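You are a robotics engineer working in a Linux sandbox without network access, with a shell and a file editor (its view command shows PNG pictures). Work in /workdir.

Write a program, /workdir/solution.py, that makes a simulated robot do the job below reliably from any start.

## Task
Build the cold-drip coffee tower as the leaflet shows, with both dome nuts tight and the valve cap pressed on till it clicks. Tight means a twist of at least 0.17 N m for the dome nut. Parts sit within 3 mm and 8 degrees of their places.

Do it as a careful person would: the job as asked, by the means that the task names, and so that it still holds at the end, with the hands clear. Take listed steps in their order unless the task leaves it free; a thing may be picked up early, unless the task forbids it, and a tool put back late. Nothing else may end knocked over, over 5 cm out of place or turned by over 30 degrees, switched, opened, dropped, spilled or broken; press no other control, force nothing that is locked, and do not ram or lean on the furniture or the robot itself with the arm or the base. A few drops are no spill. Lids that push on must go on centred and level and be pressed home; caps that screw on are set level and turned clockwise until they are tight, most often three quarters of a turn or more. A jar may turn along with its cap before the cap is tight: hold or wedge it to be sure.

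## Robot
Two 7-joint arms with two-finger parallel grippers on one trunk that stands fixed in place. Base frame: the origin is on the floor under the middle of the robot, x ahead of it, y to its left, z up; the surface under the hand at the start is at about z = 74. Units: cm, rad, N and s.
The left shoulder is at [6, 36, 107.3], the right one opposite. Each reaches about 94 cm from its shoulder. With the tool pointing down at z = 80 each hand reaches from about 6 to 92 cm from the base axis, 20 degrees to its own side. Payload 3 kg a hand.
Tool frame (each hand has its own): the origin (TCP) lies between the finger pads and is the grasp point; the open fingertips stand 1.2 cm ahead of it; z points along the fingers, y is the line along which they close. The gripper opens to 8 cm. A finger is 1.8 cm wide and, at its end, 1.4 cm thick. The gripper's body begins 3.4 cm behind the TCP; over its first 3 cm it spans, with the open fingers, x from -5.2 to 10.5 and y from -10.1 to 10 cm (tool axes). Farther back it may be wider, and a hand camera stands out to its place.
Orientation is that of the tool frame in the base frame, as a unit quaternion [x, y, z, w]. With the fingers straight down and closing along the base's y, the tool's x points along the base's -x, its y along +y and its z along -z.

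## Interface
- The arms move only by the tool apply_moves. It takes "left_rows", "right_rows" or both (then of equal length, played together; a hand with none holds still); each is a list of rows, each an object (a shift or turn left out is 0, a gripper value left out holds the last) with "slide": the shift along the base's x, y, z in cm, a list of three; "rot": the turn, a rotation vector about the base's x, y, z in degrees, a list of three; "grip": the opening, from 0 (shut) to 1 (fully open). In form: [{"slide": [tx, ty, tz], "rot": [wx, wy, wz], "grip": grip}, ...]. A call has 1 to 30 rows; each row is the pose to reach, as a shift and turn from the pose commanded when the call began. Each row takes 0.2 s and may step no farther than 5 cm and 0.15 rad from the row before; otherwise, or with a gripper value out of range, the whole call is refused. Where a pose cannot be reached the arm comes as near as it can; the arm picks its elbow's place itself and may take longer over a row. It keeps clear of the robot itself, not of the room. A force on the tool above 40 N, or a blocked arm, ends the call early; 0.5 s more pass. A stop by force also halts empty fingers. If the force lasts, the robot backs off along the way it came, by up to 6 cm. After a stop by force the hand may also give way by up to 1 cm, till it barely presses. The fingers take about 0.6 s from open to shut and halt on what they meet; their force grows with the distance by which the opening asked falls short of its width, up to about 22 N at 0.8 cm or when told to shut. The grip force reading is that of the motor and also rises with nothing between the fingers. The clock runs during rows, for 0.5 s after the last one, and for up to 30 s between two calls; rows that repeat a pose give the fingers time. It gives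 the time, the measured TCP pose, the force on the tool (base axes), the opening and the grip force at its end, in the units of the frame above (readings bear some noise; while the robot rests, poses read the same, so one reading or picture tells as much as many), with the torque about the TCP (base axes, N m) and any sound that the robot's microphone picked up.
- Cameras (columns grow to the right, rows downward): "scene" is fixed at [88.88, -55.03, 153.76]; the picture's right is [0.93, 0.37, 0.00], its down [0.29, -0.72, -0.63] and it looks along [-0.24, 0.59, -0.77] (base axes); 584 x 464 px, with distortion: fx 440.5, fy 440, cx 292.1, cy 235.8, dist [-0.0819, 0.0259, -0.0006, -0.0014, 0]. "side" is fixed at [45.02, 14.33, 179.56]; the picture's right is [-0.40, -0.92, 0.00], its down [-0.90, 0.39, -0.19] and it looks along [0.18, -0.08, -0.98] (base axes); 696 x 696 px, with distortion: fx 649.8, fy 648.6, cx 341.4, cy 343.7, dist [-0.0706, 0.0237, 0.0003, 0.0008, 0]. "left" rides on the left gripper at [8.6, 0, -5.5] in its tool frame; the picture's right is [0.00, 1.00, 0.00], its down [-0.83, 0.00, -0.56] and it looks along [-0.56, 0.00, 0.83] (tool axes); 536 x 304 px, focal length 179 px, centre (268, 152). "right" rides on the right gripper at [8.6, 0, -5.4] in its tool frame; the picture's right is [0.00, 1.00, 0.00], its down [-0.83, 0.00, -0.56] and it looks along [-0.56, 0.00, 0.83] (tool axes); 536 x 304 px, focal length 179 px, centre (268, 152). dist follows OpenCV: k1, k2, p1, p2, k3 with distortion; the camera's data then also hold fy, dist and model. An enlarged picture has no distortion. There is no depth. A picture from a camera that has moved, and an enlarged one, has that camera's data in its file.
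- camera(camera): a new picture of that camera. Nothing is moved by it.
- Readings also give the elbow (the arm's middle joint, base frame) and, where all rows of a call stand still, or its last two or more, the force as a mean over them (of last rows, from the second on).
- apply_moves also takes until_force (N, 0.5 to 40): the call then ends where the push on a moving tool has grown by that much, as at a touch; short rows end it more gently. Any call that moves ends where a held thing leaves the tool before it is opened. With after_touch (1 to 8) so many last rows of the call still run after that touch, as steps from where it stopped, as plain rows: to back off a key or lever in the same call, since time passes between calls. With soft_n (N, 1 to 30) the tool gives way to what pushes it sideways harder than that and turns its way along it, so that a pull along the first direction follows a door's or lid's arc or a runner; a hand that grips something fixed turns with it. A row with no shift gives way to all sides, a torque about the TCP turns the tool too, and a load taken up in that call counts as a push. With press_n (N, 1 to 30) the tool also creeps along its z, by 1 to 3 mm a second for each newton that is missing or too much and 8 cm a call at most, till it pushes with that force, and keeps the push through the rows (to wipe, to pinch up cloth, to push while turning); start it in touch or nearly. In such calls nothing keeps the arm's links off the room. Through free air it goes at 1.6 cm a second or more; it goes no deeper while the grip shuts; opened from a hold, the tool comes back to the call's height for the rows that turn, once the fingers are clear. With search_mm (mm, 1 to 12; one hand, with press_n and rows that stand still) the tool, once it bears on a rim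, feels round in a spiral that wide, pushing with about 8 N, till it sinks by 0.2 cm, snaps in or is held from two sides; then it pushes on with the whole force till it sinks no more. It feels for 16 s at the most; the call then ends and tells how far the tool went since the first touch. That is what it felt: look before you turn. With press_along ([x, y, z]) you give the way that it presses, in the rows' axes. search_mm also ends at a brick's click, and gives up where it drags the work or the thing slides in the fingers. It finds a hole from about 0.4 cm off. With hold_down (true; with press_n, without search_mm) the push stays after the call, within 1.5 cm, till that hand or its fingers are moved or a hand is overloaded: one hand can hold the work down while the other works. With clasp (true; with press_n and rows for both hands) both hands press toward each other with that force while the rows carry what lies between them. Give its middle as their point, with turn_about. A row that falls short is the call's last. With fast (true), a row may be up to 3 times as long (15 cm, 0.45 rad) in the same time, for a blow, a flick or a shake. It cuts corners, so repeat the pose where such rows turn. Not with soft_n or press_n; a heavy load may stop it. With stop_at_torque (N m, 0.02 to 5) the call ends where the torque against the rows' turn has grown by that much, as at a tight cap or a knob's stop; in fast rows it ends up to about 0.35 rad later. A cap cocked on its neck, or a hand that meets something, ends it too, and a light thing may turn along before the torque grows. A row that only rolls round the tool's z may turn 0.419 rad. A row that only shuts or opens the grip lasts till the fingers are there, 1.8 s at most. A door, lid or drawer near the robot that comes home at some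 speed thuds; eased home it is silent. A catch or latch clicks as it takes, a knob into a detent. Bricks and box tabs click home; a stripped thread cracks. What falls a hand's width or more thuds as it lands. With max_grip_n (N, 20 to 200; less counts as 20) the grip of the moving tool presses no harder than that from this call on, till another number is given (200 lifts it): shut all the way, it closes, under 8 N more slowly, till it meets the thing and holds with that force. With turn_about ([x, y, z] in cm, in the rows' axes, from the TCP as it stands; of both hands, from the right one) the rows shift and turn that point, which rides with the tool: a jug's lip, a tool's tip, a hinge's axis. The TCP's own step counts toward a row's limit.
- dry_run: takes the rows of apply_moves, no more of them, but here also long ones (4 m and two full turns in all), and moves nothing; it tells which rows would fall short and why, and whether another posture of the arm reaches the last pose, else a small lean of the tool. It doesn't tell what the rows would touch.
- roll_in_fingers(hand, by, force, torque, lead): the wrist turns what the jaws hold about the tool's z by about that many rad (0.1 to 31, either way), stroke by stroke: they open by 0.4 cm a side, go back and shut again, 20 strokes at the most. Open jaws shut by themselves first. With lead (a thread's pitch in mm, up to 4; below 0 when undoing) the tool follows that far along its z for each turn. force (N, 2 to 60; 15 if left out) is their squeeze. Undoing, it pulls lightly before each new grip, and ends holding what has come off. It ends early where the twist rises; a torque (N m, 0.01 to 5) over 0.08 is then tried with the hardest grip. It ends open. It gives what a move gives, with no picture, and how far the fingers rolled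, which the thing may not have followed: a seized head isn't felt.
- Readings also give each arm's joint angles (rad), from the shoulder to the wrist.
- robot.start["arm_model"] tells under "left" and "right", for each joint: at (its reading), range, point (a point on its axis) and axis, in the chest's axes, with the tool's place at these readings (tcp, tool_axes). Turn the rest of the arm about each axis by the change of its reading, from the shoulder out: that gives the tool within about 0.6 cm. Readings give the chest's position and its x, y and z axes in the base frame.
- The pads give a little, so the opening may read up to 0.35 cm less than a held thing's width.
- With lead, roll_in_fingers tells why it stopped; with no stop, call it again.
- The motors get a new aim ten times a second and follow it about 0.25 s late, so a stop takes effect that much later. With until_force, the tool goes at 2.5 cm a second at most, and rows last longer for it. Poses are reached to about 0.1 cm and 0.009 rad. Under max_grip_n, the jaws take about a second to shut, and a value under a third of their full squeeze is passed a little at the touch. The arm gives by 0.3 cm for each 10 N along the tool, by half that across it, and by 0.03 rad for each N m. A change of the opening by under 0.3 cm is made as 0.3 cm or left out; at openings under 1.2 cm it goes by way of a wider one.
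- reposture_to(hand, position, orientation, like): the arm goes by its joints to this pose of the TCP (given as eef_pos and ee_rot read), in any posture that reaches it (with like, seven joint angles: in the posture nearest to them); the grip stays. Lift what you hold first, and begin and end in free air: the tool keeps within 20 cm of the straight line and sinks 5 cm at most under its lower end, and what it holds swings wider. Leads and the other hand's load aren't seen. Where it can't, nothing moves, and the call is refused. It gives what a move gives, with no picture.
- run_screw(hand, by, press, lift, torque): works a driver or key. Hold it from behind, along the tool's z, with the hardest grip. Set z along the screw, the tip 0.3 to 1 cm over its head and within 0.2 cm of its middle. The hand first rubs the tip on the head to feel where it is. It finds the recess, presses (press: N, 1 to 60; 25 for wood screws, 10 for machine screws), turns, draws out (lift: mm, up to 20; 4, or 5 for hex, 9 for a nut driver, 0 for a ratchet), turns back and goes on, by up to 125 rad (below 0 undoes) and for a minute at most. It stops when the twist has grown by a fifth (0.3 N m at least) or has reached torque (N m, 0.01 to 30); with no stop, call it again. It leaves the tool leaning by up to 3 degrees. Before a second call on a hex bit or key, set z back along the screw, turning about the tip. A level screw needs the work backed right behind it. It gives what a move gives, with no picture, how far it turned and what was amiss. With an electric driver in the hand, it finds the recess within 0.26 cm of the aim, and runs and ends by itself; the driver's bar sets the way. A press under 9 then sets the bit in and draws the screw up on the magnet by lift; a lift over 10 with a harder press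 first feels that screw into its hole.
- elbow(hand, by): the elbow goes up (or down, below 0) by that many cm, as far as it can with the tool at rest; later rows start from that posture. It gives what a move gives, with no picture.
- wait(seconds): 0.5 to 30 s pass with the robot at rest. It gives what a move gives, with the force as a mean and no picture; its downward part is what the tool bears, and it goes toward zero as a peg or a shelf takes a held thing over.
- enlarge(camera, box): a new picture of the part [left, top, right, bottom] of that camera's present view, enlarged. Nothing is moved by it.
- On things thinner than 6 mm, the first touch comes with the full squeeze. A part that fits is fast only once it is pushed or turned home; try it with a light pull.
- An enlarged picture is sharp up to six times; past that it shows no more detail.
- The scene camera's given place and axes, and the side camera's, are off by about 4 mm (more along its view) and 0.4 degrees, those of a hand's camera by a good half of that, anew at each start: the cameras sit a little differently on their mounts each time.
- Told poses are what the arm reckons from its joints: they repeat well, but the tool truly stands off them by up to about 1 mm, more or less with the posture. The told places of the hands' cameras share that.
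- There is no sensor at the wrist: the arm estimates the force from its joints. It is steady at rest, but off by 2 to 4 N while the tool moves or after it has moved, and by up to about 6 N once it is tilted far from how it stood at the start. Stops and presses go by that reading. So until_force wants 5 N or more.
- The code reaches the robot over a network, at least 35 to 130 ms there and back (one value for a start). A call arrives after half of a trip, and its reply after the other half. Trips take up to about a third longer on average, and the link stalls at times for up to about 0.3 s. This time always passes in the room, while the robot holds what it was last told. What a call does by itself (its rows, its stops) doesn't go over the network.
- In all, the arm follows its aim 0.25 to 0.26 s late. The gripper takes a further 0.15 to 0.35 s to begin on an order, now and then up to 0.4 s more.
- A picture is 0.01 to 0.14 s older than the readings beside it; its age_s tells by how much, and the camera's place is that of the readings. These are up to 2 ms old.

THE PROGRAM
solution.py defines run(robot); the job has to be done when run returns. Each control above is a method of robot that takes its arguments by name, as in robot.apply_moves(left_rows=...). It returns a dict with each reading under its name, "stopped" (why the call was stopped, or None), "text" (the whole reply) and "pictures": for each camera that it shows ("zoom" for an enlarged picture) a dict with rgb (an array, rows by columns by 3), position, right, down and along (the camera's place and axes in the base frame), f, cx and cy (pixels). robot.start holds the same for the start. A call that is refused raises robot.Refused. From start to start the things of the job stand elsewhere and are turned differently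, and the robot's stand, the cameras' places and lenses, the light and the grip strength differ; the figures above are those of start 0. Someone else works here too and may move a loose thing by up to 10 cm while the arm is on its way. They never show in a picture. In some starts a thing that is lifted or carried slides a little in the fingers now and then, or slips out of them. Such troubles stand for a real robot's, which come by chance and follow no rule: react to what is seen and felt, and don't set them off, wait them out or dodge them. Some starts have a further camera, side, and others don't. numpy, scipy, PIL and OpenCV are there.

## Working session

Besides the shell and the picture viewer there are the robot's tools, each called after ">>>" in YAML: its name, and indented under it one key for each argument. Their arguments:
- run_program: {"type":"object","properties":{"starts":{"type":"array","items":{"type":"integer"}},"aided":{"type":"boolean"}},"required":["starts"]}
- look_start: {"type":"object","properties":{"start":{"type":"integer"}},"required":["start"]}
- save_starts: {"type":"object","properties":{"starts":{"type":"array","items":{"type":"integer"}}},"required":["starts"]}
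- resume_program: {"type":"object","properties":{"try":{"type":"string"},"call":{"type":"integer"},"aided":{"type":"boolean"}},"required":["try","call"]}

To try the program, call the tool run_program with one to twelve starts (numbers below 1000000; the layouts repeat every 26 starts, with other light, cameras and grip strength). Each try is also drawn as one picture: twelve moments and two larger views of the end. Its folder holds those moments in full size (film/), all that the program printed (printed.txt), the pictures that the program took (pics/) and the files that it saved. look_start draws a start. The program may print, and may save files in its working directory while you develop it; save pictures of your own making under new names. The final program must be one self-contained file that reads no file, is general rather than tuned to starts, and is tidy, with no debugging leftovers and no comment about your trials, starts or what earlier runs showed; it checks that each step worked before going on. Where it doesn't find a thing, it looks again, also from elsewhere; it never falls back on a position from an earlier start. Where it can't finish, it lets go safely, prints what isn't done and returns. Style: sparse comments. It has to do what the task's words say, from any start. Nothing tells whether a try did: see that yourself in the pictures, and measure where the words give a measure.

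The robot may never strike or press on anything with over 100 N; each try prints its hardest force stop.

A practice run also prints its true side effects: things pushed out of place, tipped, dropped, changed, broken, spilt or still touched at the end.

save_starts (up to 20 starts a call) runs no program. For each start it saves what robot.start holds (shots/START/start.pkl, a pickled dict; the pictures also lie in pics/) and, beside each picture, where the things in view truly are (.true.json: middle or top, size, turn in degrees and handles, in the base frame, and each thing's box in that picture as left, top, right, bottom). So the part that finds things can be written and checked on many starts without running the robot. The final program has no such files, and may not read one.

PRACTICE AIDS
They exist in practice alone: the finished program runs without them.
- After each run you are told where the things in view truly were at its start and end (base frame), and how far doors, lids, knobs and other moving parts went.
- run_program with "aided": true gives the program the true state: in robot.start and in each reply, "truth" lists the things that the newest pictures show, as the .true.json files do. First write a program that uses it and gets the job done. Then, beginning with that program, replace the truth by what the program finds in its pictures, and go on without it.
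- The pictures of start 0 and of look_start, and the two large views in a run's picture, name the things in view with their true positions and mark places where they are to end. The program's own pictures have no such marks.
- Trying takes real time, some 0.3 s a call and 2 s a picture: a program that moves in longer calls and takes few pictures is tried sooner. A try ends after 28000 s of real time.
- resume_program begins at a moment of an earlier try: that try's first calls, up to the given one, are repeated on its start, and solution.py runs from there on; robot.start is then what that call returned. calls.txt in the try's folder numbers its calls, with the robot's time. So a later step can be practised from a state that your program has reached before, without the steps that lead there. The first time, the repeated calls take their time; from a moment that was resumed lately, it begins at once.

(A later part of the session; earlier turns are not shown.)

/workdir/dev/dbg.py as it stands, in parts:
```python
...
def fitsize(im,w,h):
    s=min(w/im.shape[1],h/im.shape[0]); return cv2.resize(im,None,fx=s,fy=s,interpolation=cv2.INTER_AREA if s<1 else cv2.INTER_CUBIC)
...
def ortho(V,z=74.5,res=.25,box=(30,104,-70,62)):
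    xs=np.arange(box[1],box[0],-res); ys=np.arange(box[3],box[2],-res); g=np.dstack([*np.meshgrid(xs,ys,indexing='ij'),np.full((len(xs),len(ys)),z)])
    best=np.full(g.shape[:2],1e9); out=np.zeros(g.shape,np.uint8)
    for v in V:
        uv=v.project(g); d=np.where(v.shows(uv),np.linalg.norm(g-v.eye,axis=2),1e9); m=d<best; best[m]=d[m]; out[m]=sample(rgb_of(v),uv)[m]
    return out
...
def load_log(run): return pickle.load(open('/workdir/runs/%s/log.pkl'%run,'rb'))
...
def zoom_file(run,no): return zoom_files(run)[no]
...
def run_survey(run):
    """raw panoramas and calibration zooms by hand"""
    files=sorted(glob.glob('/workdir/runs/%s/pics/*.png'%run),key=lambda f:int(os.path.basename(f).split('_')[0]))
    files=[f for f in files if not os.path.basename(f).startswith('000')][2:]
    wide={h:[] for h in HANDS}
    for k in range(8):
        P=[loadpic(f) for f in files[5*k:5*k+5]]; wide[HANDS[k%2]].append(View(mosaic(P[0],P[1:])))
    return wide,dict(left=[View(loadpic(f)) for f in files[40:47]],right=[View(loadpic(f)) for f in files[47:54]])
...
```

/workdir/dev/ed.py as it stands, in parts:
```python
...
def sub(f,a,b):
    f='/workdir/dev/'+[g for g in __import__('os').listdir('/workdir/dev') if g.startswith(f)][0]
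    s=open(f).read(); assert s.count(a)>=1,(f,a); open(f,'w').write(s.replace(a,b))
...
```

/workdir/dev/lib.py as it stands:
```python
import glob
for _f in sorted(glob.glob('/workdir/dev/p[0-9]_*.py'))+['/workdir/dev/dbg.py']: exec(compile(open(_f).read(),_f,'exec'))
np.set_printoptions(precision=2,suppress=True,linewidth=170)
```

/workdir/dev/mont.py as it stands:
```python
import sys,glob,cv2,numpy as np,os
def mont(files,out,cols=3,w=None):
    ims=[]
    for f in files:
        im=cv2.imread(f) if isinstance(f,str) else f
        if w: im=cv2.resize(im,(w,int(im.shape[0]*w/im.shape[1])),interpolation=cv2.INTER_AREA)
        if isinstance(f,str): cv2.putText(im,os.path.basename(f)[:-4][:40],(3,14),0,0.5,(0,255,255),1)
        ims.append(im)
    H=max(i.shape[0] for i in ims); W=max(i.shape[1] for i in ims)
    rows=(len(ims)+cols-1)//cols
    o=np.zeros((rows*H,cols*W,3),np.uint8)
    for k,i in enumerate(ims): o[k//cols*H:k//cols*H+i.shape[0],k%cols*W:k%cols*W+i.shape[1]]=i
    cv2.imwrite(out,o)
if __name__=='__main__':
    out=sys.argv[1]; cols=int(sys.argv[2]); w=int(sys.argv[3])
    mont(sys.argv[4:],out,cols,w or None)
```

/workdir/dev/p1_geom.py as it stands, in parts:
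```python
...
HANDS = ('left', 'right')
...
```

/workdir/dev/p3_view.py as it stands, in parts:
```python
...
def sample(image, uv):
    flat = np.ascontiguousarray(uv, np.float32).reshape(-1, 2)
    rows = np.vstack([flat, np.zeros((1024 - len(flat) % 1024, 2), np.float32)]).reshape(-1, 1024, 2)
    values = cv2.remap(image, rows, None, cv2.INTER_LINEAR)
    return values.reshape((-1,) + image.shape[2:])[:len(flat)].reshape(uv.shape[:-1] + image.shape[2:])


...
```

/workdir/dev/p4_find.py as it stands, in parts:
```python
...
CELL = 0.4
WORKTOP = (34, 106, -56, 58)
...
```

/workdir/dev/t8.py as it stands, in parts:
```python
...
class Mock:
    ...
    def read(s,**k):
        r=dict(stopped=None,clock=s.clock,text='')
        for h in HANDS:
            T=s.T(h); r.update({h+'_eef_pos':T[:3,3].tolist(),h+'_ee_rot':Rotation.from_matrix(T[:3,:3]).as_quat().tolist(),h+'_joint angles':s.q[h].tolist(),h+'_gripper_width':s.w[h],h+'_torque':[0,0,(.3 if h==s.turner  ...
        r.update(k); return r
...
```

```bash
cd /workdir && cat dev/hooks.py dev/mk.py dev/ed.py dev/lg.sh dev/dbg.py
```

```text
# ======================= development hooks
import pickle as _pk, time as _tm, sys as _sys, traceback as _tb
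np.set_printoptions(precision=2, suppress=True, linewidth=200)
_L = dict(calls=0, rig=None, fits=[], truth={}, t0=_tm.time(), quiet=0, states=[])
_NAMES={'tower base':'base','coffee flask':'flask','flask funnel':'funnel','tower shelf':'shelf','brew glass':'glass','filter disc':'filter','drip sieve':'sieve','dome nut':'nut','water tank':'tank','valve needle':'needle','tank lid':'lid','valve cap':'cap'}
def _log(*a):
    r = _L['rig']; print('[%d %.0fs]' % (_L['calls'], r.now.get('clock', 0) if r else 0), *a)
def _wrap(owner, name):
    def deco(f):
        old = globals()[name] if owner is None else getattr(owner, name)
        new = lambda *a, **k: f(old, *a, **k)
        globals().__setitem__(name, new) if owner is None else setattr(owner, name, new)
    return deco
def _err(body, view=None):
    T = [t for t in (getattr(view, 'truth', None) or []) if _NAMES.get(t['name'], t['name']) == body.kind]
    if not T: return ''
    t = min(T, key=lambda t: np.linalg.norm(body.centre - t['centre']))
    if np.linalg.norm(body.centre - t['centre']) > 6: return ''
    return 'ERR %s tilt %.1f/%d' % (body.centre - t['centre'], angle(body.T[:3, 2], Z), t['tilt']) + ('' if body.kind in ROUND else ' yaw %.1f' % ((yaw_of(body.T) - t['yaw'] + 45) % 90 - 45))
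@_wrap(Rig, 'call')
def _(old, self, name, **k):
    _L['rig'] = self; _L['calls'] += 1
    r = old(self, name, **k)
    if 'pictures' in r and r['pictures']:
        for p in r['pictures'].values(): p['no'] = _L['calls']; p['truth'] = r.get('truth')
    extra = [l[:160] for l in r.get('text', '').split('\n') if not l.startswith(('left_', 'right_', 'chest', 'clock', 'left joints', 'right joints'))]
    if name in ('apply_moves', 'reposture_to') and extra and not (len(extra) == 1 and 'asked' in extra[0]): _log('  ', name, extra)
    return r
@_wrap(Rig, 'view')
def _(old, self, hand, picture):
    v = old(self, hand, picture); v.no, v.truth, v.mount, v.hand = picture.get('no'), picture.get('truth'), self.mounts[hand], hand
    return v
@_wrap(None, 'hand_body')
def _(old, *a):
    b = old(*a); b.args = a; return b
@_wrap(None, 'fit')
def _(old, body, views, others, motions, reach=.25):
    bodies = [body]; before = [body.T.copy()]; s = old(body, views, others, motions, reach)
    if 0 < len(views) <= 2 and not _L['quiet'] and all(v.no for v in views):
        v = views[0]; _L['last'] = s
        _L['fits'].append(dict(no=v.no, views=[(v.no, v.mount, [b.args for b in v.screens], v.hand) for v in views], kind=bodies[0].kind, before=before[0], after=bodies[0].T.copy(), share=s, others=[(b.kind, b.T) for b in others], motions=motions, reach=reach, by=_sys._getframe(2).f_code.co_name, truth=v.truth))
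        by = _L['fits'][-1]['by']
        if by == 'track_base': _said(by, body, before[0], views, s)
    return s
def _said(by, b, T, views, s):
    _log('    %s %s v%d share %.2f moved %s turn %s' % (by, b.kind, len(views), s, b.centre - b.at(T).centre, np.degrees(difference(T, b.T)[1])), _err(b, views[0]))
@_wrap(None, 'best_fit')
def _(old, body, guesses, views, others, motions, reach):
    T, n = body.T.copy(), len(_L['fits']); s = old(body, guesses, views, others, motions, reach); by = _sys._getframe(2).f_code.co_name
    F = _L['fits'][n:]; _L['shares'] = [int(100 * f['share']) for f in F]
    _L['fits'][n:] = [dict(f, by=by) for f in F if np.allclose(f['after'], body.T)][:1]
    if by != 'track_held': _said(by, body, T, views, s)
    else: _L.setdefault('held', []).append((_L['shares'][:1], int(100 * s), len(guesses)))
    return s
@_wrap(None, 'refit')
def _(old, body, views, others, rough=1.):
    c = body.centre; m = old(body, views, others, rough)
    if len(views) <= 2: _log('    refit %s v%d merit %.2f share %.2f moved %s' % (body.kind, len(views), m, _L.get('last', 0), body.centre - c), _err(body, views[0]))
    elif _sys._getframe(2).f_code.co_name == 'recheck': _log('    recheck %s merit %.2f moved %s' % (body.kind, m, body.centre - c))
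    return m
@_wrap(None, 'search')
def _(old, kind, *a, **k):
    _L['quiet'] += 1; F = old(kind, *a, **k); _L['quiet'] -= 1
    _log('    search', kind, [(round(float(m), 2), b.centre.round(1).tolist(), int(angle(b.T[:3, 2], Z))) for m, b in F[:2]]); return F
@_wrap(None, 'calibrate')
def _(old, base, views, others):
    m, q = old(base, views, others); _log('calibrated n', len(views), 'q %.2f' % q, m[:3, 3], np.degrees(rotvec(m[:3, :3])), base.centre); return m, q
@_wrap(World, 'track_held')
def _(old, self, hand, views):
    part, h0 = self.held[hand]; _L['held'] = []
    try: old(self, hand, views)
    finally:
        h = self.held[hand][1]; R = self.rig.tool(hand)[:3, :3]; a, b = inverse(h0), inverse(h); p = inverse(h0) @ pose(h0[:3, 3])
        _log('    held %s shares %s slid(tool) %s swung %s w %.2f' % (part.kind, _L['held'], carry(b, h0[:3, 3]), np.degrees(difference(a, b)[1]), self.rig.width(hand)), 'v%d' % len(views), _err(part, views[0]))
@_wrap(Rig, 'feel')
def _(old, self, hand, T, force, step=.3):
    s = old(self, hand, T, force, step); _log('    feel %g met %s left %s F %s' % (force, s, self.tool(hand)[:3, 3] - T[:3, 3], self.now[hand + '_wrist_force'])); return s
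@_wrap(Builder, 'seat_of')
def _(old, self, step, end):
    T = old(self, step, end)
    if _INJECT and _sys._getframe(2).f_code.co_name == 'aim':
        _L[step] = _L.get(step, 0) + 1
        if _L[step] == 2: T = shifted(T, spin(Z, 77 * step) @ X * _INJECT)
    return T
@_wrap(Rig, 'feel_round')
def _(old, self, hand):
    T = self.tool(hand); old(self, hand); _log('    round moved', difference(T, self.tool(hand))[0], 'F', self.now[hand + '_wrist_force'])
@_wrap(Builder, 'pick')
def _(old, self, part, way):
    _log('  pick', part.kind, part.centre, 'tilt %d' % angle(part.T[:3, 2], Z), way.hand, 'cost %.1f lean %d/%d hold %s' % (way.cost, angle((part.T @ way.hold)[:3, 2], -Z), angle((way.end @ way.hold)[:3, 2], -Z), way.hold[:3, 3]), 'to', way.end[:3, 3]); return old(self, part, way)
@_wrap(Builder, 'awkward')
def _(old, self):
    r = old(self); _log('awkward', [(p.kind, round(float(c), 1)) for p, g, c in r]); return r
def _dump(self):
    body = lambda b: (b.kind, b.T)
    _L['states'].append(dict(call=_L['calls'], tower=list(map(body, self.tower)), loose=list(map(body, self.loose)), fixtures=list(map(body, self.fixtures)), missing=list(self.missing), mounts=dict(self.rig.mounts), clutter=self.clutter, start={k: _L['start'][k] for k in ('arm_model', 'chest position', 'chest axes')}))
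@_wrap(Builder, 'do_step')
def _(old, self, step):
    _log('STEP', step, STEPS[step][0], 'real %.0f' % (_tm.time() - _L['t0'])); _dump(self)
    if step >= _STOP_AT: raise SystemError('stop')
    return old(self, step)
@_wrap(Builder, 'free_turn')
def _(old, *a):
    r = old(*a); _log('    free turn', a[-1], r); return r
@_wrap(Rig, 'play')
def _(old, self, paths, opening=None, **o):
    T0 = self.tool(next(iter(paths))); r = old(self, paths, opening, **o)
    if _sys._getframe(2).f_code.co_name == 'sweep' and opening is None:
        h = next(iter(paths)); n = self.now
        _log('    stroke', r, '%d of %d' % (np.degrees(np.linalg.norm(difference(T0, self.tool(h))[1])), np.degrees(np.linalg.norm(difference(T0, paths[h][-1])[1]))), 'z %.2f w %.2f' % (n[h + '_eef_pos'][2], self.width(h)), 'F', n[h + '_wrist_force'], 'Tz', n[h + '_torque'][2], 'helper F', n[other(h) + '_wrist_force'], 'Tz', n[other(h) + '_torque'][2])
    return r
@_wrap(Trouble, '__init__')
def _(old, self, *a):
    old(self, *a); _log('TROUBLE', a, '>'.join(f.name for f in _tb.extract_stack()[-14:] if f.name not in ('_', '<lambda>')))
@_wrap(Builder, 'let_go')
def _(old, self):
    _L['troubles'] = _L.get('troubles', 0) + 1
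    if _L['troubles'] > _MAX_TROUBLES: raise SystemError('too many troubles')
    return old(self)
@_wrap(Builder, '__init__')
def _(old, self, robot):
    if _STATE:
        import base64, zlib
        S = _pk.loads(zlib.decompress(base64.b64decode(_STATE))); _L['calls'] = S['call']
        for k, v in S['start'].items(): robot.start.setdefault(k, v)
        robot.start.update(robot.wait(seconds=.5)); _L['calls'] += 1
    _L['start'] = robot.start; old(self, robot); _L['b'] = self
    if _STATE:
        self.tower, self.loose, self.fixtures = ([Body(k, np.array(T)) for k, T in S[n]] for n in ('tower', 'loose', 'fixtures'))
        self.missing, self.rig.mounts, self.calibrated = S['missing'], {h: np.array(m) for h, m in S['mounts'].items()}, True
        self.clutter = np.frombuffer(S['clutter'][0], np.uint8).reshape(S['clutter'][1]).astype(np.float32) / 20
        real = self.survey; self.survey = lambda *a, **k: setattr(self, 'survey', real)
@_wrap(None, 'run')
def _(old, robot):
    try: old(robot)
    except BaseException: print(_tb.format_exc()[-1500:])
    finally:
        _pk.dump(dict(fits=_L['fits'], states=_L['states']), open('log.pkl', 'wb'))
        print(' ' * 3000)
        _log('END tower', len(_L['b'].tower) - 1, 'real %.0f' % (_tm.time() - _L['t0']))
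"""mk.py [final] | [stop=N] [try=NNN_startS step=K]"""
import sys,glob,pickle,base64,zlib,numpy as np
a=dict((x.split('=')+[''])[:2] for x in sys.argv[1:])
src=''.join(open(f).read() for f in sorted(glob.glob('/workdir/dev/p[0-9]_*.py')))
if 'final' not in a:
    st=''
    if 'try' in a:
        S=[s for s in pickle.load(open('/workdir/runs/%s/log.pkl'%a['try'],'rb'))['states'] if len(s['tower'])-1==int(a['step'])][int(a.get('n',0))]
        S=dict(S)
        for n in ('tower','loose','fixtures'): S[n]=[(k,T.tolist()) for k,T in S[n]]
        S['mounts']={h:m.tolist() for h,m in S['mounts'].items()}; c=np.uint8(np.minimum(S['clutter'],12)*20); S['clutter']=(c.tobytes(),c.shape)
        st=base64.b64encode(zlib.compress(pickle.dumps(S))).decode(); print('resume call',S['call'])
    src+='\n_INJECT=%s'%a.get('inject',0)+'\n_STOP_AT=%s\n_STATE=%r\n_MAX_TROUBLES=%s\n'%(a.get('stop',99),st,a.get('troubles',3))+open('/workdir/dev/hooks.py').read()
open('/workdir/solution.py','w').write(src); compile(src,'solution.py','exec')
import re
def sub(f,a,b):
    f='/workdir/dev/'+[g for g in __import__('os').listdir('/workdir/dev') if g.startswith(f)][0]
    s=open(f).read(); assert s.count(a)>=1,(f,a); open(f,'w').write(s.replace(a,b))
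def span(f,a,b,new):
    f='/workdir/dev/'+[g for g in __import__('os').listdir('/workdir/dev') if g.startswith(f)][0]
    s=open(f).read(); i=s.index(a); j=s.index(b,i) if b else len(s); open(f,'w').write(s[:i]+new+s[j:])
# lg.sh RUN from-pattern count
grep -v '^ *$' /workdir/runs/$1/printed.txt | grep '^\[\|^Trying\|Error\|^Not\|^Done' | sed 's/   */ /g; s/\[ /[/g; s/ \]/]/g; s/-0\. /0 /g; s/0\. /0 /g' | awk -v p="$2" -v n="$3" '$0~p{f=1} f&&c<n{print; c++}' | cut -c1-${4:-190}
import glob,pickle,json,sys,os,time
sys.path.insert(0,'/workdir/dev')
from mont import mont
def load_data(s):
    f=[g for g in glob.glob(f'/workdir/runs/*_start{s}/data.pkl') if int(os.path.basename(os.path.dirname(g))[:3]) in (8,16,17)][0]
    return pickle.load(open(f,'rb'))
NAMES={'tower base':'base','coffee flask':'flask','flask funnel':'funnel','tower shelf':'shelf','brew glass':'glass','filter disc':'filter','drip sieve':'sieve','dome nut':'nut','water tank':'tank','valve needle':'needle','tank lid':'lid'}
def truth(s):
    o={}
    for f in sorted(glob.glob(f'/workdir/shots/{s}/pics/*.true.json')):
        d=json.load(open(f))['things']
        for t in d: o[(t['name'],tuple(t['centre']))]=t
    return list(o.values())
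def true_body(t):
    b=Body(NAMES.get(t['name'],t['name'])); b.T=pose(np.array(t['centre'])-Z*b.height/2,spin(Z,t['yaw'])); b.tilt=t['tilt']; return b
def loadpic(f):
    c=json.load(open(f[:-4]+'.json')); c['rgb']=cv2.imread(f)[...,::-1].copy(); return c
def rgb_of(view):
    g,r,b=np.moveaxis(view.image/LEVELS,2,0); return np.clip(np.exp(np.dstack([g+b/2,g,g+r/2]))-16,0,255).astype(np.uint8)
def overlay(view,bodies,others=(),k=2,img=None,step=0.25,crop=None):
    im=rgb_of(view) if img is None else img
    im=cv2.resize((255*(im/255.)**.75).astype(np.uint8),None,fx=k,fy=k,interpolation=cv2.INTER_CUBIC)
    al=[]
    for b in bodies:
        P,uv,n,tone,o=view.edges(b,[x for x in list(others)+list(bodies) if x is not b],step); al.append(uv)
        for p,oo in zip((uv+.5)*k-.5,o): cv2.circle(im,(int(p[0]*16),int(p[1]*16)),14,(0,255,0) if oo else (255,255,0),-1,cv2.LINE_AA,4)
    if crop is not None and len(np.vstack(al)):
        a=np.vstack(al); lo=np.maximum((a.min(0)-crop)*k,0).astype(int); hi=((a.max(0)+crop)*k).astype(int); im=im[lo[1]:hi[1],lo[0]:hi[0]]
    return np.ascontiguousarray(im)
def fitsize(im,w,h):
    s=min(w/im.shape[1],h/im.shape[0]); return cv2.resize(im,None,fx=s,fy=s,interpolation=cv2.INTER_AREA if s<1 else cv2.INTER_CUBIC)
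def cal_of(s,D=None,verbose=False,use=range(6)):
    D=D or load_data(s); M={}
    tb=[true_body(t) for t in D['start']['truth'] if t['name']=='tower base'][0]
    for h in HANDS:
        vs=[View(p) for p in D['log'] if p['hand']==h and p['tag'] in ['cal%d'%k for k in use]]
        vs+=survey_views(D,{h:np.eye(4) for h in HANDS})[HANDS.index(h)::2]
        b=tb.at(shifted(tb.T,[.3,-.2,0])); M[h],q=calibrate(b,vs,[])
        if verbose:
            res=[]
            for v in vs:
                v.T=v.told@M[h]; c=b.at(b.T.copy()); fit(c,[v],[],motions_at(c.centre,[Z],[X*.3,Y*.3]),.1); res.append(np.linalg.norm(c.centre-b.centre))
            print(s,h[0],'err',b.centre-tb.centre,round(yaw_of(b.T)-yaw_of(tb.T),1),'q %.2f'%q,M[h][:3,3],np.degrees(rotvec(M[h][:3,:3])),np.array(res))
    return M
def survey_views(D,M):
    out=[]
    for k in range(3):
        for h in HANDS:
            wide=[p for p in D['log'] if p['hand']==h and p['tag']=='wide%d'%k][0]
            tiles=[p for p in D['log'] if p['hand']==h and p['tag']=='survey%d'%k]
            out.append(View(mosaic(wide,tiles),M[h]))
    return out
def views_of(s):
    MM=pickle.load(open('/workdir/dev/mounts.pkl','rb')); D=load_data(s); return survey_views(D,MM[s]),D
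def truth_now(s,D):
    o={}
    for t in truth(s): o[(t['name'],tuple(np.round(np.array(t['centre'])/3)))]=t
    for t in D['start']['truth']:
        if not any(np.linalg.norm(np.array(t['centre'])-u['centre'])<1.5 and u['name']==t['name'] for u in o.values()): o[(t['name'],len(o))]=t
    return list(o.values())
def ortho(V,z=74.5,res=.25,box=(30,104,-70,62)):
    xs=np.arange(box[1],box[0],-res); ys=np.arange(box[3],box[2],-res); g=np.dstack([*np.meshgrid(xs,ys,indexing='ij'),np.full((len(xs),len(ys)),z)])
    best=np.full(g.shape[:2],1e9); out=np.zeros(g.shape,np.uint8)
    for v in V:
        uv=v.project(g); d=np.where(v.shows(uv),np.linalg.norm(g-v.eye,axis=2),1e9); m=d<best; best[m]=d[m]; out[m]=sample(rgb_of(v),uv)[m]
    return out
def world_of(s):
    K=[Body(k,T) for k,T in pickle.load(open('/workdir/dev/found%d.pkl'%s,'rb'))]
    r=[b for b in K if b.kind=='full rack'][0]; K.remove(r); K.append(Body('rack',r.T))
    K+=[Body(k,r.T@pose((x,0,z))) for k,x,z in RACKED]
    return K
def describe(t,part):
    P=part.T@t.hold; Q=t.end@t.hold
    return '%s c%.1f lean %d/%d'%(t.hand[0],t.cost,angle(P[:3,2],-Z),angle(Q[:3,2],-Z))
def load_log(run): return pickle.load(open('/workdir/runs/%s/log.pkl'%run,'rb'))
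def view_of(run,f,k=0):
    no,mount,screens,hand=f['views'][k]
    v=View(loadpic(zoom_file(run,no)),mount,[hand_body(*a) for a in screens]); v.no=no; v.hand=hand
    if k: v.slack=motions_at(v.eye,shifts=[.15*X,.15*Y,.03*Z])
    return v
def views_in(run,f): return [view_of(f.get('run',run),f,k) for k in range(len(f['views']))]
def others_in(f): return [Body(a,T) for a,T in f['others']]
def show_fits(run,F,k=1,cols=4,crop=None,which='after',raw=False,size=None,only=None):
    ims=[]
    for f in F:
      for v in views_in(run,f)[only or slice(None)]:
        im=overlay(v,[Body(f['kind'],f[which])],others_in(f),k=k,crop=crop,step=(100 if raw else .25) )
        if size: im=fitsize(im,*size)
        cv2.putText(im,'%d %s %s %d'%(f['no'],f['by'][:9],f['kind'],100*f['share']),(3,14),0,.45,(255,255,255),1,cv2.LINE_AA); ims.append(im)
    mont(ims,'/workdir/v/a.png',cols)
def best_fits(L):
    o={}
    for f in L['fits']:
        key=(f['no'],f['kind'],f['by'],tuple(np.round(f['after'][:2,3]/4)) if f['by']=='track' else 0)
        if key not in o or f['by']=='refit' or (f['by']=='track_held' and f['share']>o[key]['share']+.08): o[key]=f
    return list(o.values())
@cache
def zoom_files(run):
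    nos=[int(l.split()[0]) for l in open('/workdir/runs/%s/calls.txt'%run) if 'enlarge' in l]
    fs=sorted(glob.glob('/workdir/runs/%s/pics/*_zoom.png'%run),key=lambda f:int(os.path.basename(f).split('_')[0]))
    return dict(zip(nos[::-1],fs[::-1]))
def zoom_file(run,no): return zoom_files(run)[no]
def true_of(truth,body):
    T=[t for t in truth or [] if NAMES.get(t['name'],t['name'])==body.kind]
    t=min(T,key=lambda t:np.linalg.norm(body.centre-t['centre'])) if T else None
    return t if t and np.linalg.norm(body.centre-t['centre'])<6 else None
def run_survey(run):
    """raw panoramas and calibration zooms by hand"""
    files=sorted(glob.glob('/workdir/runs/%s/pics/*.png'%run),key=lambda f:int(os.path.basename(f).split('_')[0]))
    files=[f for f in files if not os.path.basename(f).startswith('000')][2:]
    wide={h:[] for h in HANDS}
    for k in range(8):
        P=[loadpic(f) for f in files[5*k:5*k+5]]; wide[HANDS[k%2]].append(View(mosaic(P[0],P[1:])))
    return wide,dict(left=[View(loadpic(f)) for f in files[40:47]],right=[View(loadpic(f)) for f in files[47:54]])
def builder_of(run,step,n=0):
    S=[s for s in load_log(run)['states'] if len(s['tower'])-1==step][n]
    B=Builder.__new__(Builder); B.rig=Rig.__new__(Rig); B.rig.arms={h:Arm(S['start'],h) for h in HANDS}
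    B.tower,B.loose,B.fixtures=([Body(k,T) for k,T in S[x]] for x in ('tower','loose','fixtures')); B.clutter=S['clutter']; B.held={}; B.missing=S['missing']
    return B
def ideal(s,step):
    D=load_data(s); K=world_of(s)
    B=Builder.__new__(Builder); B.rig=Rig.__new__(Rig); B.rig.arms={h:Arm(D['start'],h) for h in HANDS}; B.clutter=np.load('/workdir/v/clutter%d.npy'%s); B.held={}
    B.tower=[K[0]]; B.tower+=[B.place_of(k) for k in range(step)]; B.fixtures=[b for b in K[1:] if b.kind not in GRIPS]; B.loose=[b for b in K if b.kind in GRIPS]
    for k in range(step): B.loose.remove([b for b in B.loose if b.kind==STEPS[k][0]][0])
    return B
def why(B,part,h,n=6):
    H=holds_of(part.kind)[0].reshape(-1,4,4); T=part.T@H; a=B.rig.arms[h]; g=GRIPS[part.kind]; balls=hand_balls(g.width+g.gap)
    q=a.posture(T); e=a.ease(T,q); ok=np.flatnonzero((e>0)&(Scene([]).clearance(carry(T,balls[:,:3]),balls[:,3])>.2)); print(h,'reachable',len(ok))
    O=B.bodies(part); G=np.array([np.minimum(Scene([o]).clearance(carry(T[ok],balls[:,:3]),balls[:,3]+0)+9*0,Scene([o]).clearance(*a.balls(q[ok]))) for o in O])
    for k in np.argsort(-G.min(0))[:n]: print('  lean %d pitch %d gap %.1f %s ease %.2f'%(angle(T[ok[k],:3,2],-Z),angle(H[ok[k],:3,2],-Z),G[:,k].min(),O[G[:,k].argmin()].kind,e[ok[k]]),T[ok[k],:3,0])
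```

```bash
cd /workdir && python3 - <<'E'
exec(open('/workdir/dev/ed.py').read())
sub('hooks',"'left joints', 'right joints'))]","'left joints', 'right joints', 'stops so far'))]")
E
sh dev/lg.sh 022_start45 'awkward' 45 220; ls runs/022_start45 runs/022_start45/film
```

```text
[82 101s] awkward [('glass', 8.8), ('lid', inf), ('cap', inf)]
[82 101s] pick glass [62.5 22.53 76.41] tilt 89 left cost 5.3 lean 15/50 hold [0 0 3.8] to [62. 4.56 74.62]
[85 127s] refit glass v2 merit 1.01 share 0.39 moved [-0.01 -0.11 0.1] ERR [0 0.02 0.01] tilt 89.2/90
[89 132s] feel 10 met False left [0.01 0.07 -0.] F [0.3, 1.7, 0.0]
[96 137s] held glass shares [([29], 29, 8)] slid(tool) [-0.03 0 -0.02] swung [0 -0.45 -0.] w 5.08 v2 ERR [0.03 0.09 -0.05] tilt 89.7/90
[100 143s] held glass shares [([30], 30, 8)] slid(tool) [-0.04 0 0.05] swung [0 0.36 0.] w 5.08 v2 ERR [0.06 0.03 -0.14] tilt 54.5/55
[104 150s] feel 6 met True left [-0.01 0.01 0.55] F [1.5, 0.4, 1.1]
[108 152s] refit glass v2 merit 1.06 share 0.38 moved [-0.1 -0.06 0.09] ERR [0 0.05 -0.04] tilt 54.2/55
[110 158s] pick lid [84.83 0.36 74.8] tilt 0 left cost 7.4 lean 30/30 hold [0 0 2.15] to [54. -8. 74.]
[113 165s] refit lid v2 merit 1.19 share 0.57 moved [0.14 0 0.] ERR [0.07 0.06 0.] tilt 0.0/0
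[117 170s] feel 10 met False left [0.04 0.02 0.08] F [-1.6, 1.5, 2.0]
[124 176s] held lid shares [([57], 57, 8)] slid(tool) [-0.1 0 -0.04] swung [0 0.32 -0.] w 5.33 v2 ERR [-0.01 0.05 -0.08] tilt 0.4/1
[128 180s] held lid shares [([52], 52, 8)] slid(tool) [-0.04 0 0.03] swung [0 0.03 0.] w 5.33 v2 ERR [-0.01 0.07 -0.15] tilt 0.2/0
[131 185s] feel 6 met True left [-0.03 0.05 0.65] F [-1.5, 1.9, 2.2]
[135 188s] refit lid v2 merit 1.46 share 0.66 moved [-0.02 -0.04 0.] ERR [0.05 0.01 -0.15] tilt 0.1/0
[137 196s] pick cap [88.4 -11.16 74.9] tilt 0 right cost 10.0 lean 50/50 hold [0 0 1.75] to [44. 6. 74.]
[141 202s] refit cap v2 merit 1.51 share 0.77 moved [0.1 0.16 0.] 
[145 207s] feel 10 met False left [-0.02 0.04 0.12] F [2.6, -1.5, 2.8]
[152 212s] held cap shares [([79], 79, 2)] slid(tool) [-0.09 0 0.05] swung [0 0.02 -0.] w 2.42 v2 
[156 218s] held cap shares [([75], 75, 2)] slid(tool) [0.02 0 -0.] swung [0 0.04 0.] w 2.42 v2 
[160 224s] feel 6 met False left [-0.03 0.01 -0.07] F [1.4, -1.2, 1.4]
[161 225s] apply_moves ['heard: thud']
[164 226s] refit cap v2 merit 0.32 share 0.13 moved [0.14 -0.13 0.] 
[166 233s] STEP 0 flask real 263
[166 233s] pick flask [54.85 26.44 77.8] tilt 0 left cost 0.6 lean 0/0 hold [0 0 5.] to [73.9 -3.4 76.22]
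[169 236s] refit flask v2 merit 1.27 share 0.44 moved [0.06 -0.19 0.] ERR [0 -0.04 -0.1] tilt 0.0/0
[173 242s] feel 10 met False left [-0.04 0.01 -0.03] F [0.0, -0.1, 0.9]
[180 247s] held flask shares [([52], 52, 8)] slid(tool) [0 0 -0.11] swung [0 0.01 0.] w 5.74 v2 ERR [-0.08 0.02 -0.05] tilt 0.0/0
[183 252s] track_base base v1 share 0.66 moved [-0.04 0.01 -0.] turn [0 0 -0.02] ERR [-0.04 0.01 -0.08] tilt 0.0/0 yaw -0.2
[185 252s] held flask shares [([41], 41, 8)] slid(tool) [-0.02 0 -0.] swung [0 0.21 -0.] w 5.74 v2 ERR [-0.04 0 -0.04] tilt 0.6/0
[185 252s] track base v2 share 0.63 moved [0.01 -0.01 0.] turn [0 0 -0.11] ERR [-0.03 0.01 -0.08] tilt 0.0/0 yaw -0.3
[188 253s] held flask shares [([43], 43, 8)] slid(tool) [0 0 0.02] swung [0 -0.15 -0.] w 5.74 v2 ERR [-0.05 -0.01 -0.04] tilt 0.4/1
[188 253s] track base v2 share 0.63 moved [-0.01 -0.01 -0.] turn [0 0 -0.01] ERR [-0.04 0 -0.08] tilt 0.0/0 yaw -0.3
[192 258s] feel 8 met True left [0.01 -0.04 0.86] F [-0.2, 2.4, 1.8]
[196 261s] verify flask v2 share 0.60 moved [-0.03 -0.01 0.05] turn [0 0.01 0.] ERR [-0.07 -0.01 -0.03] tilt 0.0/0
[198 267s] STEP 1 funnel real 283
[198 267s] pick funnel [61.84 -4.65 74.81] tilt 0 right cost 1.1 lean 0/0 hold [0 0 1.6] to [73.86 -3.4 83.22]
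[204 273s] refit funnel v2 merit 1.53 share 0.74 moved [-0.01 -0.01 0.] ERR [-0.07 0.04 0.01] tilt 0.0/0
[208 279s] feel 10 met False left [-0.01 -0.01 0.01] F [0.3, -1.4, -0.6]
[214 283s] held funnel shares [([38], 38, 8)] slid(tool) [-0.01 0 0.06] swung [0 -0.69 0.] w 5.08 v2 ERR [-0.08 -0.07 -0.08] tilt 0.6/0
[217 286s] track_base base v1 share 0.69 moved [0.03 -0.02 -0.] turn [0 0 0.12] ERR [-0.01 -0.02 -0.08] tilt 0.0/0 yaw -0.2
[219 286s] held funnel shares [([38], 38, 8)] slid(tool) [-0.01 0 0.] swung [0 0.21 0.] w 5.08 v2 ERR [-0.07 -0.12 -0.03] tilt 0.2/1
[219 286s] track flask v2 share 0.54 moved [-0.04 0.02 -0.] turn [-0.14 -0.06 0.] ERR [-0.08 -0.01 -0.08] tilt 0.1/0
[222 288s] held funnel shares [([41], 41, 8)] slid(tool) [-0.02 0 -0.01] swung [0 0.42 0.] w 5.08 v2 ERR [-0.06 -0.09 -0.09] tilt 0.2/0
[222 288s] track flask v2 share 0.53 moved [-0.01 -0.01 0.] turn [0.08 0 -0.] ERR [-0.1 -0.01 -0.08] tilt 0.1/0
runs/022_start45:
calls.txt
film
film.png
log.pkl
pics
printed.txt
solution.py

runs/022_start45/film:
00_0s.png
01_60s.png
02_97s.png
03_167s.png
04_231s.png
05_320s.png
06_462s.png
07_636s.png
08_891s.png
09_1050s.png
10_1230s.png
11_1413s.png
```

```bash
cd /workdir && sed -n 140,170p runs/022_start45/calls.txt | cut -c1-220; cat dev/t8.py | head -80
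```

```text
140 202.0 s enlarge
141 202.1 s enlarge
142 203.1 s apply_moves
143 203.8 s apply_moves
144 204.6 s apply_moves
145 207.2 s apply_moves
146 207.9 s apply_moves
147 208.7 s apply_moves
148 209.4 s apply_moves
149 210.6 s apply_moves
150 212.1 s apply_moves
151 212.2 s enlarge
152 212.2 s enlarge
153 216.3 s apply_moves
154 217.7 s apply_moves
155 217.7 s enlarge
156 217.8 s enlarge
157 218.6 s apply_moves
158 219.3 s apply_moves
159 220.1 s apply_moves
160 223.6 s apply_moves
161 224.8 s apply_moves
162 226.1 s apply_moves
163 226.2 s enlarge
164 226.2 s enlarge
165 231.5 s apply_moves
166 233.3 s reposture_to
167 236.3 s apply_moves
168 236.4 s enlarge
169 236.4 s enlarge
170 237.5 s apply_moves
"""kinematic mock: whole executive without vision"""
exec(open('/workdir/dev/lib.py').read())
import traceback
VERB='-v' in sys.argv
class Mock:
    class Refused(Exception): pass
    def __init__(s,D):
        s.start=dict(D['start']); s.A={h:Arm(s.start,h) for h in HANDS}; s.q={h:np.array(s.start[h+'_joint angles']) for h in HANDS}; s.w={h:8. for h in HANDS}; s.clock=0; s.b=None; s.notes=[]; s.turned=0
        s.start.update(s.read())
    def T(s,h): return s.A[h].chain(s.q[h][None])[0][0]
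    def read(s,**k):
        r=dict(stopped=None,clock=s.clock,text='')
        for h in HANDS:
            T=s.T(h); r.update({h+'_eef_pos':T[:3,3].tolist(),h+'_ee_rot':Rotation.from_matrix(T[:3,:3]).as_quat().tolist(),h+'_joint angles':s.q[h].tolist(),h+'_gripper_width':s.w[h],h+'_torque':[0,0,(.3 if h==s.turner else -.3) if s.turned>2100 and s.w[s.turner]<3 else 0] if s.turned else [0,0,0]})
        r.update(k); return r
    def camera(s,camera):
        T=s.T(camera); R=T[:3,:3]
        return dict(pictures={camera:dict(rgb=np.zeros((304,536,3)),position=carry(T,CAMERA_AT),right=R@Y,down=R@np.cross(CAMERA_AXIS,Y),along=R@CAMERA_AXIS,f=179.3,cx=268.,cy=152.)})
    def enlarge(s,camera,box): return dict(pictures=dict(zoom=dict(s.camera(camera)['pictures'][camera],rgb=np.zeros((4,4,3)))))
    def wait(s,seconds): s.clock+=seconds; return s.read()
    def reposture_to(s,hand,position,orientation,like): s.q[hand]=np.array(like); s.clock+=3; s.notes.append('R'); return s.read()
    def apply_moves(s,left_rows=None,right_rows=None,**o):
        for h,rows in(('left',left_rows),('right',right_rows)):
            if not rows: continue
            assert len(rows)<=30
            T0=last=s.T(h)
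            for i,r in enumerate(rows):
                T=pose(T0[:3,3]+r.get('slide',0),Rotation.from_rotvec(r.get('rot',[0,0,0]),degrees=True).as_matrix()@T0[:3,:3]); d,w=difference(last,T); last=T
                assert np.linalg.norm(d)<=5 and np.linalg.norm(w)<=.15,(d,w)
                s.q[h]=s.A[h].follow(T[None],s.q[h][None],4)[0]
                if 'grip' in r:
                    s.w[h]=r['grip']*8
                    if r['grip']==0: s.w[h]=s.expect(h)
                if 'stop_at_torque' in o:
                    s.turned+=np.degrees(np.linalg.norm(w)); s.turner=h
                    if s.turned>2340: return s.read(stopped='asked')
            e=np.linalg.norm(difference(s.T(h),T)[0])
            if e>.2: s.notes.append('short %.1f'%e)
            s.clock+=(.2*len(rows)+.6)/(2 if left_rows and right_rows else 1)
        return s.read(heard='snap')
    def expect(s,h):
        p=s.T(h)[:3,3]
        if s.turned and h==s.turner and p[2]>100: return 2.45
        b=min(s.b.loose+s.b.tower,key=lambda b:b.distance(p)); return GRIPS[b.kind].width-.05
fit=lambda *a,**k:.6
refit=lambda *a,**k:.9
Rig.panorama=lambda self,hand:View(self.enlarge(hand,[0,0,1,1]))
Rig.look=lambda self,hand,p:View(self.enlarge(hand,[0,0,1,1]))
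calibrate=lambda b,v,o:(np.eye(4),.6)
_feel=Rig.feel
def feel(self,hand,T,force,step=.3):
    k=sys._getframe(1).f_code.co_name
    return k=='insert' and force==8 and (_feel(self,hand,shifted(T,(self.robot.b.held[hand][0].kind!='filter')*.8*Z),force,step) or True) or _feel(self,hand,shifted(T,{'insert':0 if self.robot.b.held[hand][0].kind=='filter' else 0,'put_down':.8}[k]*Z) if k in('insert','put_down') else T,force,step)
Rig.feel=feel
def th(self,hand,views): self.held[hand][0].T=self.in_hands()[0].T
World.track_held=th
_pick=Builder.pick
def pick(self,part,way):
    self.rig.robot.turned=0
    if VERB or way.cost>7 or np.linalg.norm(way.end[:2,3]-self.tower[0].T[:2,3])>8 or part.kind=='nut': self.rig.robot.notes.append('%s %s%s'%(part.kind,describe(way,part),' STAGE' if np.linalg.norm(way.end[:2,3]-self.tower[0].T[:2,3])>8 else ''))
    _pick(self,part,way)
Builder.pick=pick
_ft=Builder.free_turn
def ft(self,*a):
    r=_ft(self,*a); self.rig.robot.notes.append('t%d'%r); return r
Builder.free_turn=ft
LAST=['']
def init(self,*a): LAST[0]=a[0]+' '+'>'.join(f.name for f in traceback.extract_stack()[-6:-1])
Trouble.__init__=init
def let_go(self): raise SystemError(LAST[0])
_route=Arm.route; ROUTES=[]
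def route(self,*a):
    ROUTES.append((self,)+a); pickle.dump(ROUTES,open('/workdir/v/routes%d.pkl'%s,'wb')); return _route(self,*a)
if '-r' in sys.argv or os.environ.get('ROUTES'): Arm.route=route
Builder.let_go=let_go
for s in [int(a) for a in sys.argv[1:] if a.isdigit()]:
    ROUTES.clear(); D=load_data(s); K=world_of(s); cf='/workdir/v/clutter%d.npy'%s
    if not os.path.exists(cf): np.save(cf,clutter_map(views_of(s)[0],K))
    C=np.load(cf); M=Mock(D); B=M.b=Builder(M); t=time.time()
    def find(views,B=B,K=K):
```

```bash
cd /workdir && cat dev/lib.py && cat > dev/tmp.py <<'E'
exec(open('/workdir/dev/lib.py').read())
ims=[]
for run in ['022_start45','022_start42','022_start29','022_start34']:
    L=load_log(run); S=L['states'][0]
    wide,_=run_survey(run)
    V=[]
    for h in HANDS:
        for v in wide[h]: v.T=v.told@S['mounts'][h]; V.append(v)
    im=ortho(V,74.0,.3,(24,112,-70,70))
    C=S['clutter']
    xs=np.arange(112,24,-.3); ys=np.arange(70,-70,-.3); g=np.dstack(np.meshgrid(xs,ys,indexing='ij'))
    r=sample(C,(g[...,::-1]-(WORKTOP[2],WORKTOP[0]))/CELL)
    im=(255*(im/255.)**.7).astype(np.uint8)
    im[(r<.2)]=(im[(r<.2)]*.6+np.array([0,0,100])).astype(np.uint8)
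    for x in (40,44,50): cv2.line(im,(0,int((112-x)/.3)),(30,int((112-x)/.3)),(0,255,0),1)
    ims.append(im)
mont(ims,'/workdir/v/a.png',2)
E
python3 dev/tmp.py
```

```text
import glob
for _f in sorted(glob.glob('/workdir/dev/p[0-9]_*.py'))+['/workdir/dev/dbg.py']: exec(compile(open(_f).read(),_f,'exec'))
np.set_printoptions(precision=2,suppress=True,linewidth=170)
```

View /workdir/v/a.png

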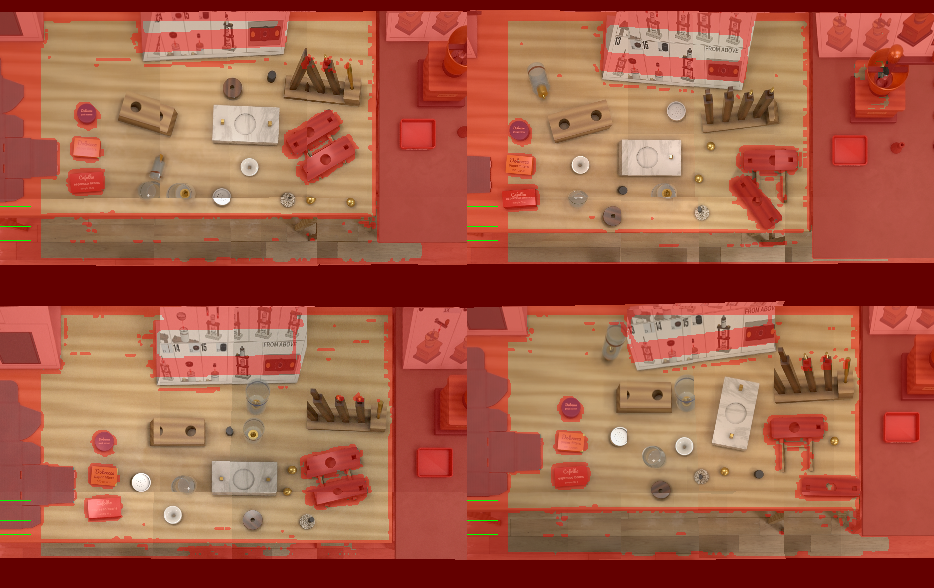

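```bash
cd /workdir && sh dev/lg.sh 022_start38 'STEP (4|10) ' 400 200 | grep -v 'stops so far' | grep -B6 -A3 'TROUBLE' | head -50; echo ======; sh dev/lg.sh 022_start34 'STEP (4|10) ' 800 200 | grep -v 'stops so far' | grep -B5 -A2 'TROUBLE' | head -70
```

```text
[454 541s] track_base base v1 share 0.88 moved [-0.01 -0.09 -0.] turn [0 0 0.02] ERR [0.15 -0.1 -0.08] tilt 0.0/0 yaw -0.1
[456 541s] track upper post v2 share 0.70 moved [0.02 -0.04 -0.] turn [0.51 0.1 -0.4] ERR [0.05 -0.14 -0.08] tilt 0.5/0 yaw 0.8
[456 541s] track upper post v2 share 0.50 moved [-0.01 0.02 0.] turn [-0.02 0.09 -0.1] ERR [0.04 -0.09 -0.08] tilt 0.3/0 yaw -0.3
[456 541s] pick shelf [52.5 -32.59 74.65] tilt 0 right cost 4.5 lean 0/0 hold [0 0 1.45] to [68.45 1.69 98.92]
[460 546s] refit shelf v2 merit 1.22 share 0.68 moved [0.04 -0.05 -0.14] ERR [0.14 -0.04 -0.09] tilt 0.2/0 yaw -0.0
[462 550s] feel 10 met True left [0.01 -0.03 0.91] F [-1.2, -0.9, 0.2]
[462 550s] TROUBLE ('the hand met something on its way to the shelf',) run>build>do_step>set_on>pick>grasp
Trying again: the hand met something on its way to the shelf
[515 583s] recheck needle merit 1.08 moved [0.04 -0.02 0.]
[515 583s] recheck shelf merit 1.14 moved [-0.02 0.02 0.11]
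--
[517 591s] track_base base v1 share 0.89 moved [0.02 0.05 -0.] turn [0 0 0.03] ERR [0.17 -0.05 -0.08] tilt 0.0/0 yaw -0.1
[519 591s] track upper post v2 share 0.70 moved [0.02 0.03 -0.] turn [0.02 -0.03 -0.19] ERR [0.08 -0.07 -0.08] tilt 0.5/0 yaw 0.7
[519 591s] track upper post v2 share 0.52 moved [0.01 0.02 0.] turn [0.12 0 -0.01] ERR [0.07 -0.03 -0.08] tilt 0.2/0 yaw -0.2
[519 591s] pick shelf [52.52 -32.62 74.62] tilt 0 right cost 5.0 lean 0/0 hold [0 0 1.7] to [68.45 1.6 98.92]
[523 596s] refit shelf v2 merit 1.25 share 0.70 moved [0.02 -0.02 -0.11] ERR [0.14 -0.04 -0.09] tilt 0.2/0 yaw -0.1
[525 600s] feel 10 met True left [0.01 -0.01 0.69] F [-1.8, -0.7, 0.8]
[525 600s] TROUBLE ('the hand met something on its way to the shelf',) run>build>do_step>set_on>pick>grasp
Trying again: the hand met something on its way to the shelf
[578 633s] recheck needle merit 1.08 moved [-0.03 0.01 0.]
[578 633s] recheck shelf merit 1.14 moved [-0.04 0.03 0.12]
======
[431 581s] pick shelf [54.05 -39.16 74.56] tilt 0 right cost 4.1 lean 0/0 hold [0 0 1.7] to [75.26 -10.01 98.92]
[434 585s] refit shelf v2 merit 1.21 share 0.66 moved [0.01 0.14 0.05] ERR [0.07 0.18 0.01] tilt 0.3/0 yaw 0.1
[437 590s] feel 10 met False left [0.01 -0.01 -0.06] F [0.8, 1.1, 1.3]
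[444 595s] held shelf shares [([60], 60, 8)] slid(tool) [-0.05 0 0.02] swung [0 -0.08 -0.] w 5.53 v2 ERR [0.06 0.13 -0.06] tilt 0.2/0 yaw 0.1
[445 598s] apply_moves ['heard: thud', 'stopped in row 8 (right hand): the held thing left the tool; the commanded pose is now the measured one']
[445 598s] TROUBLE ('stopped in row 8 (right hand): the held thing left the tool; the commanded pose is now the measured one',) run>build>do_step>set_on>insert>travel>move>play
Trying again: stopped in row 8 (right hand): the held thing left the tool; the commanded pose is now the measured one
[502 636s] recheck needle merit 1.27 moved [0.02 0.01 0.]
--
[509 654s] track upper post v2 share 0.68 moved [0.01 0 -0.] turn [-0.13 -0.06 0.1] ERR [-0.01 0.1 -0.08] tilt 0.3/0 yaw 0.7
[509 654s] track upper post v2 share 0.60 moved [-0.01 0 0.] turn [0.08 0.04 0.2] ERR [-0.06 0.14 -0.08] tilt 0.1/0 yaw 1.2
[509 654s] pick shelf [55.06 -32.14 74.51] tilt 0 right cost 5.1 lean 0/0 hold [0 0 2.] to [75.23 -10.06 98.92]
[513 659s] refit shelf v2 merit 1.15 share 0.64 moved [0 0.1 0.05] ERR [0.06 0.16 -0.04] tilt 0.1/0 yaw 0.3
[517 664s] feel 10 met True left [-0.03 0.05 0.36] F [2.0, 0.5, 0.1]
[517 664s] TROUBLE ('the hand met something on its way to the shelf',) run>build>do_step>set_on>pick>grasp
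Trying again: the hand met something on its way to the shelf
[572 703s] recheck needle merit 1.29 moved [0.01 0 0.]
--
[579 720s] track upper post v2 share 0.68 moved [-0.02 -0.02 0.] turn [0.05 -0.03 0.01] ERR [0.02 0.1 -0.08] tilt 0.3/0 yaw 0.6
[579 720s] track upper post v2 share 0.59 moved [-0.02 0 -0.] turn [0.09 -0.02 0.13] ERR [-0.04 0.14 -0.08] tilt 0.2/0 yaw 1.3
[579 720s] pick shelf [55.06 -32.12 74.55] tilt 0 right cost 5.2 lean 0/0 hold [0 0 1.45] to [75.2 -10 98.92]
[583 725s] refit shelf v2 merit 1.16 share 0.63 moved [0.05 0.17 0.04] ERR [0.11 0.25 -0.01] tilt 0.3/0 yaw 0.2
[587 730s] feel 10 met True left [0.13 0 0.84] F [0.5, -0.9, 2.6]
[587 730s] TROUBLE ('the hand met something on its way to the shelf',) run>build>do_step>set_on>pick>grasp
Trying again: the hand met something on its way to the shelf
[643 770s] recheck needle merit 1.27 moved [0.01 0 0.]
--
[791 1077s] verify nut v2 share 0.69 moved [0.06 -0.03 -0.04] turn [-0.11 0.02 0.] ERR [0.08 0.13 -0.12] tilt 0.1/0
[792 1080s] STEP 12 nut real 997
[792 1080s] pick nut [58.86 -7.11 74.86] tilt 0 right cost 9.5 lean 15/14 hold [0 0 1.78] to [81.96 -11.34 100.12]
[798 1096s] refit nut v2 merit 1.42 share 0.74 moved [-0.05 0 0.] 
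[802 1101s] feel 10 met False left [-0.01 0.03 -0.01] F [-0.4, 0.5, 1.6]
[806 1104s] TROUBLE ('the nut is not in the fingers',) run>build>do_step>screw_on>pick>grasp
Trying again: the nut is not in the fingers
[862 1140s] recheck needle merit 1.28 moved [-0.01 -0.01 0.]
```

```bash
cd /workdir && cat > dev/tmp.py <<'E'
exec(open('/workdir/dev/lib.py').read())
ims=[]
for run,nos in (('022_start38',(459,460)),('022_start34',(512,513))):
    for n in nos: ims.append(cv2.imread(zoom_file(run,n))[...,::-1])
for run in ('022_start38','022_start34'):
    f=sorted(glob.glob('/workdir/runs/%s/film/*.png'%run)); print(f)
    ims.append(fitsize(cv2.imread(f[6])[...,::-1],536,400))
mont(ims,'/workdir/v/a.png',2)
E
python3 dev/tmp.py; grep -n "^\[58[0-9] " runs/022_start34/printed.txt | cut -c1-300 | head
```

```text
['/workdir/runs/022_start38/film/00_0s.png', '/workdir/runs/022_start38/film/01_61s.png', '/workdir/runs/022_start38/film/02_98s.png', '/workdir/runs/022_start38/film/03_163s.png', '/workdir/runs/022_start38/film/04_234s.png', '/workdir/runs/022_start38/film/05_323s.png', '/workdir/runs/022_start38/film/06_498s.png', '/workdir/runs/022_start38/film/07_690s.png', '/workdir/runs/022_start38/film/08_909s.png', '/workdir/runs/022_start38/film/09_1062s.png', '/workdir/runs/022_start38/film/10_1242s.png', '/workdir/runs/022_start38/film/11_1425s.png']
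['/workdir/runs/022_start34/film/00_0s.png', '/workdir/runs/022_start34/film/01_62s.png', '/workdir/runs/022_start34/film/02_136s.png', '/workdir/runs/022_start34/film/03_195s.png', '/workdir/runs/022_start34/film/04_269s.png', '/workdir/runs/022_start34/film/05_372s.png', '/workdir/runs/022_start34/film/06_575s.png', '/workdir/runs/022_start34/film/07_799s.png', '/workdir/runs/022_start34/film/08_983s.png', '/workdir/runs/022_start34/film/09_1158s.png', '/workdir/runs/022_start34/film/10_1427s.png', '/workdir/runs/022_start34/film/11_1603s.png']
203:[583 725s]     refit shelf v2 merit 1.16 share 0.63 moved [0.05 0.17 0.04] ERR [ 0.11  0.25 -0.01] tilt 0.3/0 yaw 0.2
204:[587 730s]     feel 10 met True left [ 0.13 -0.    0.84] F [0.5, -0.9, 2.6]
205:[587 730s] TROUBLE ('the hand met something on its way to the shelf',) run>build>do_step>set_on>pick>grasp
207:[588 731s]    apply_moves ['stops so far: 1, the hardest at 40 N', 'stopped in row 1 (right hand): the force on the tool passed its limit at 40 N (the readings are from after the stop); the commanded pose is now the measured one']
208:[589 733s]    apply_moves ['stops so far: 1, the hardest at 40 N']
```

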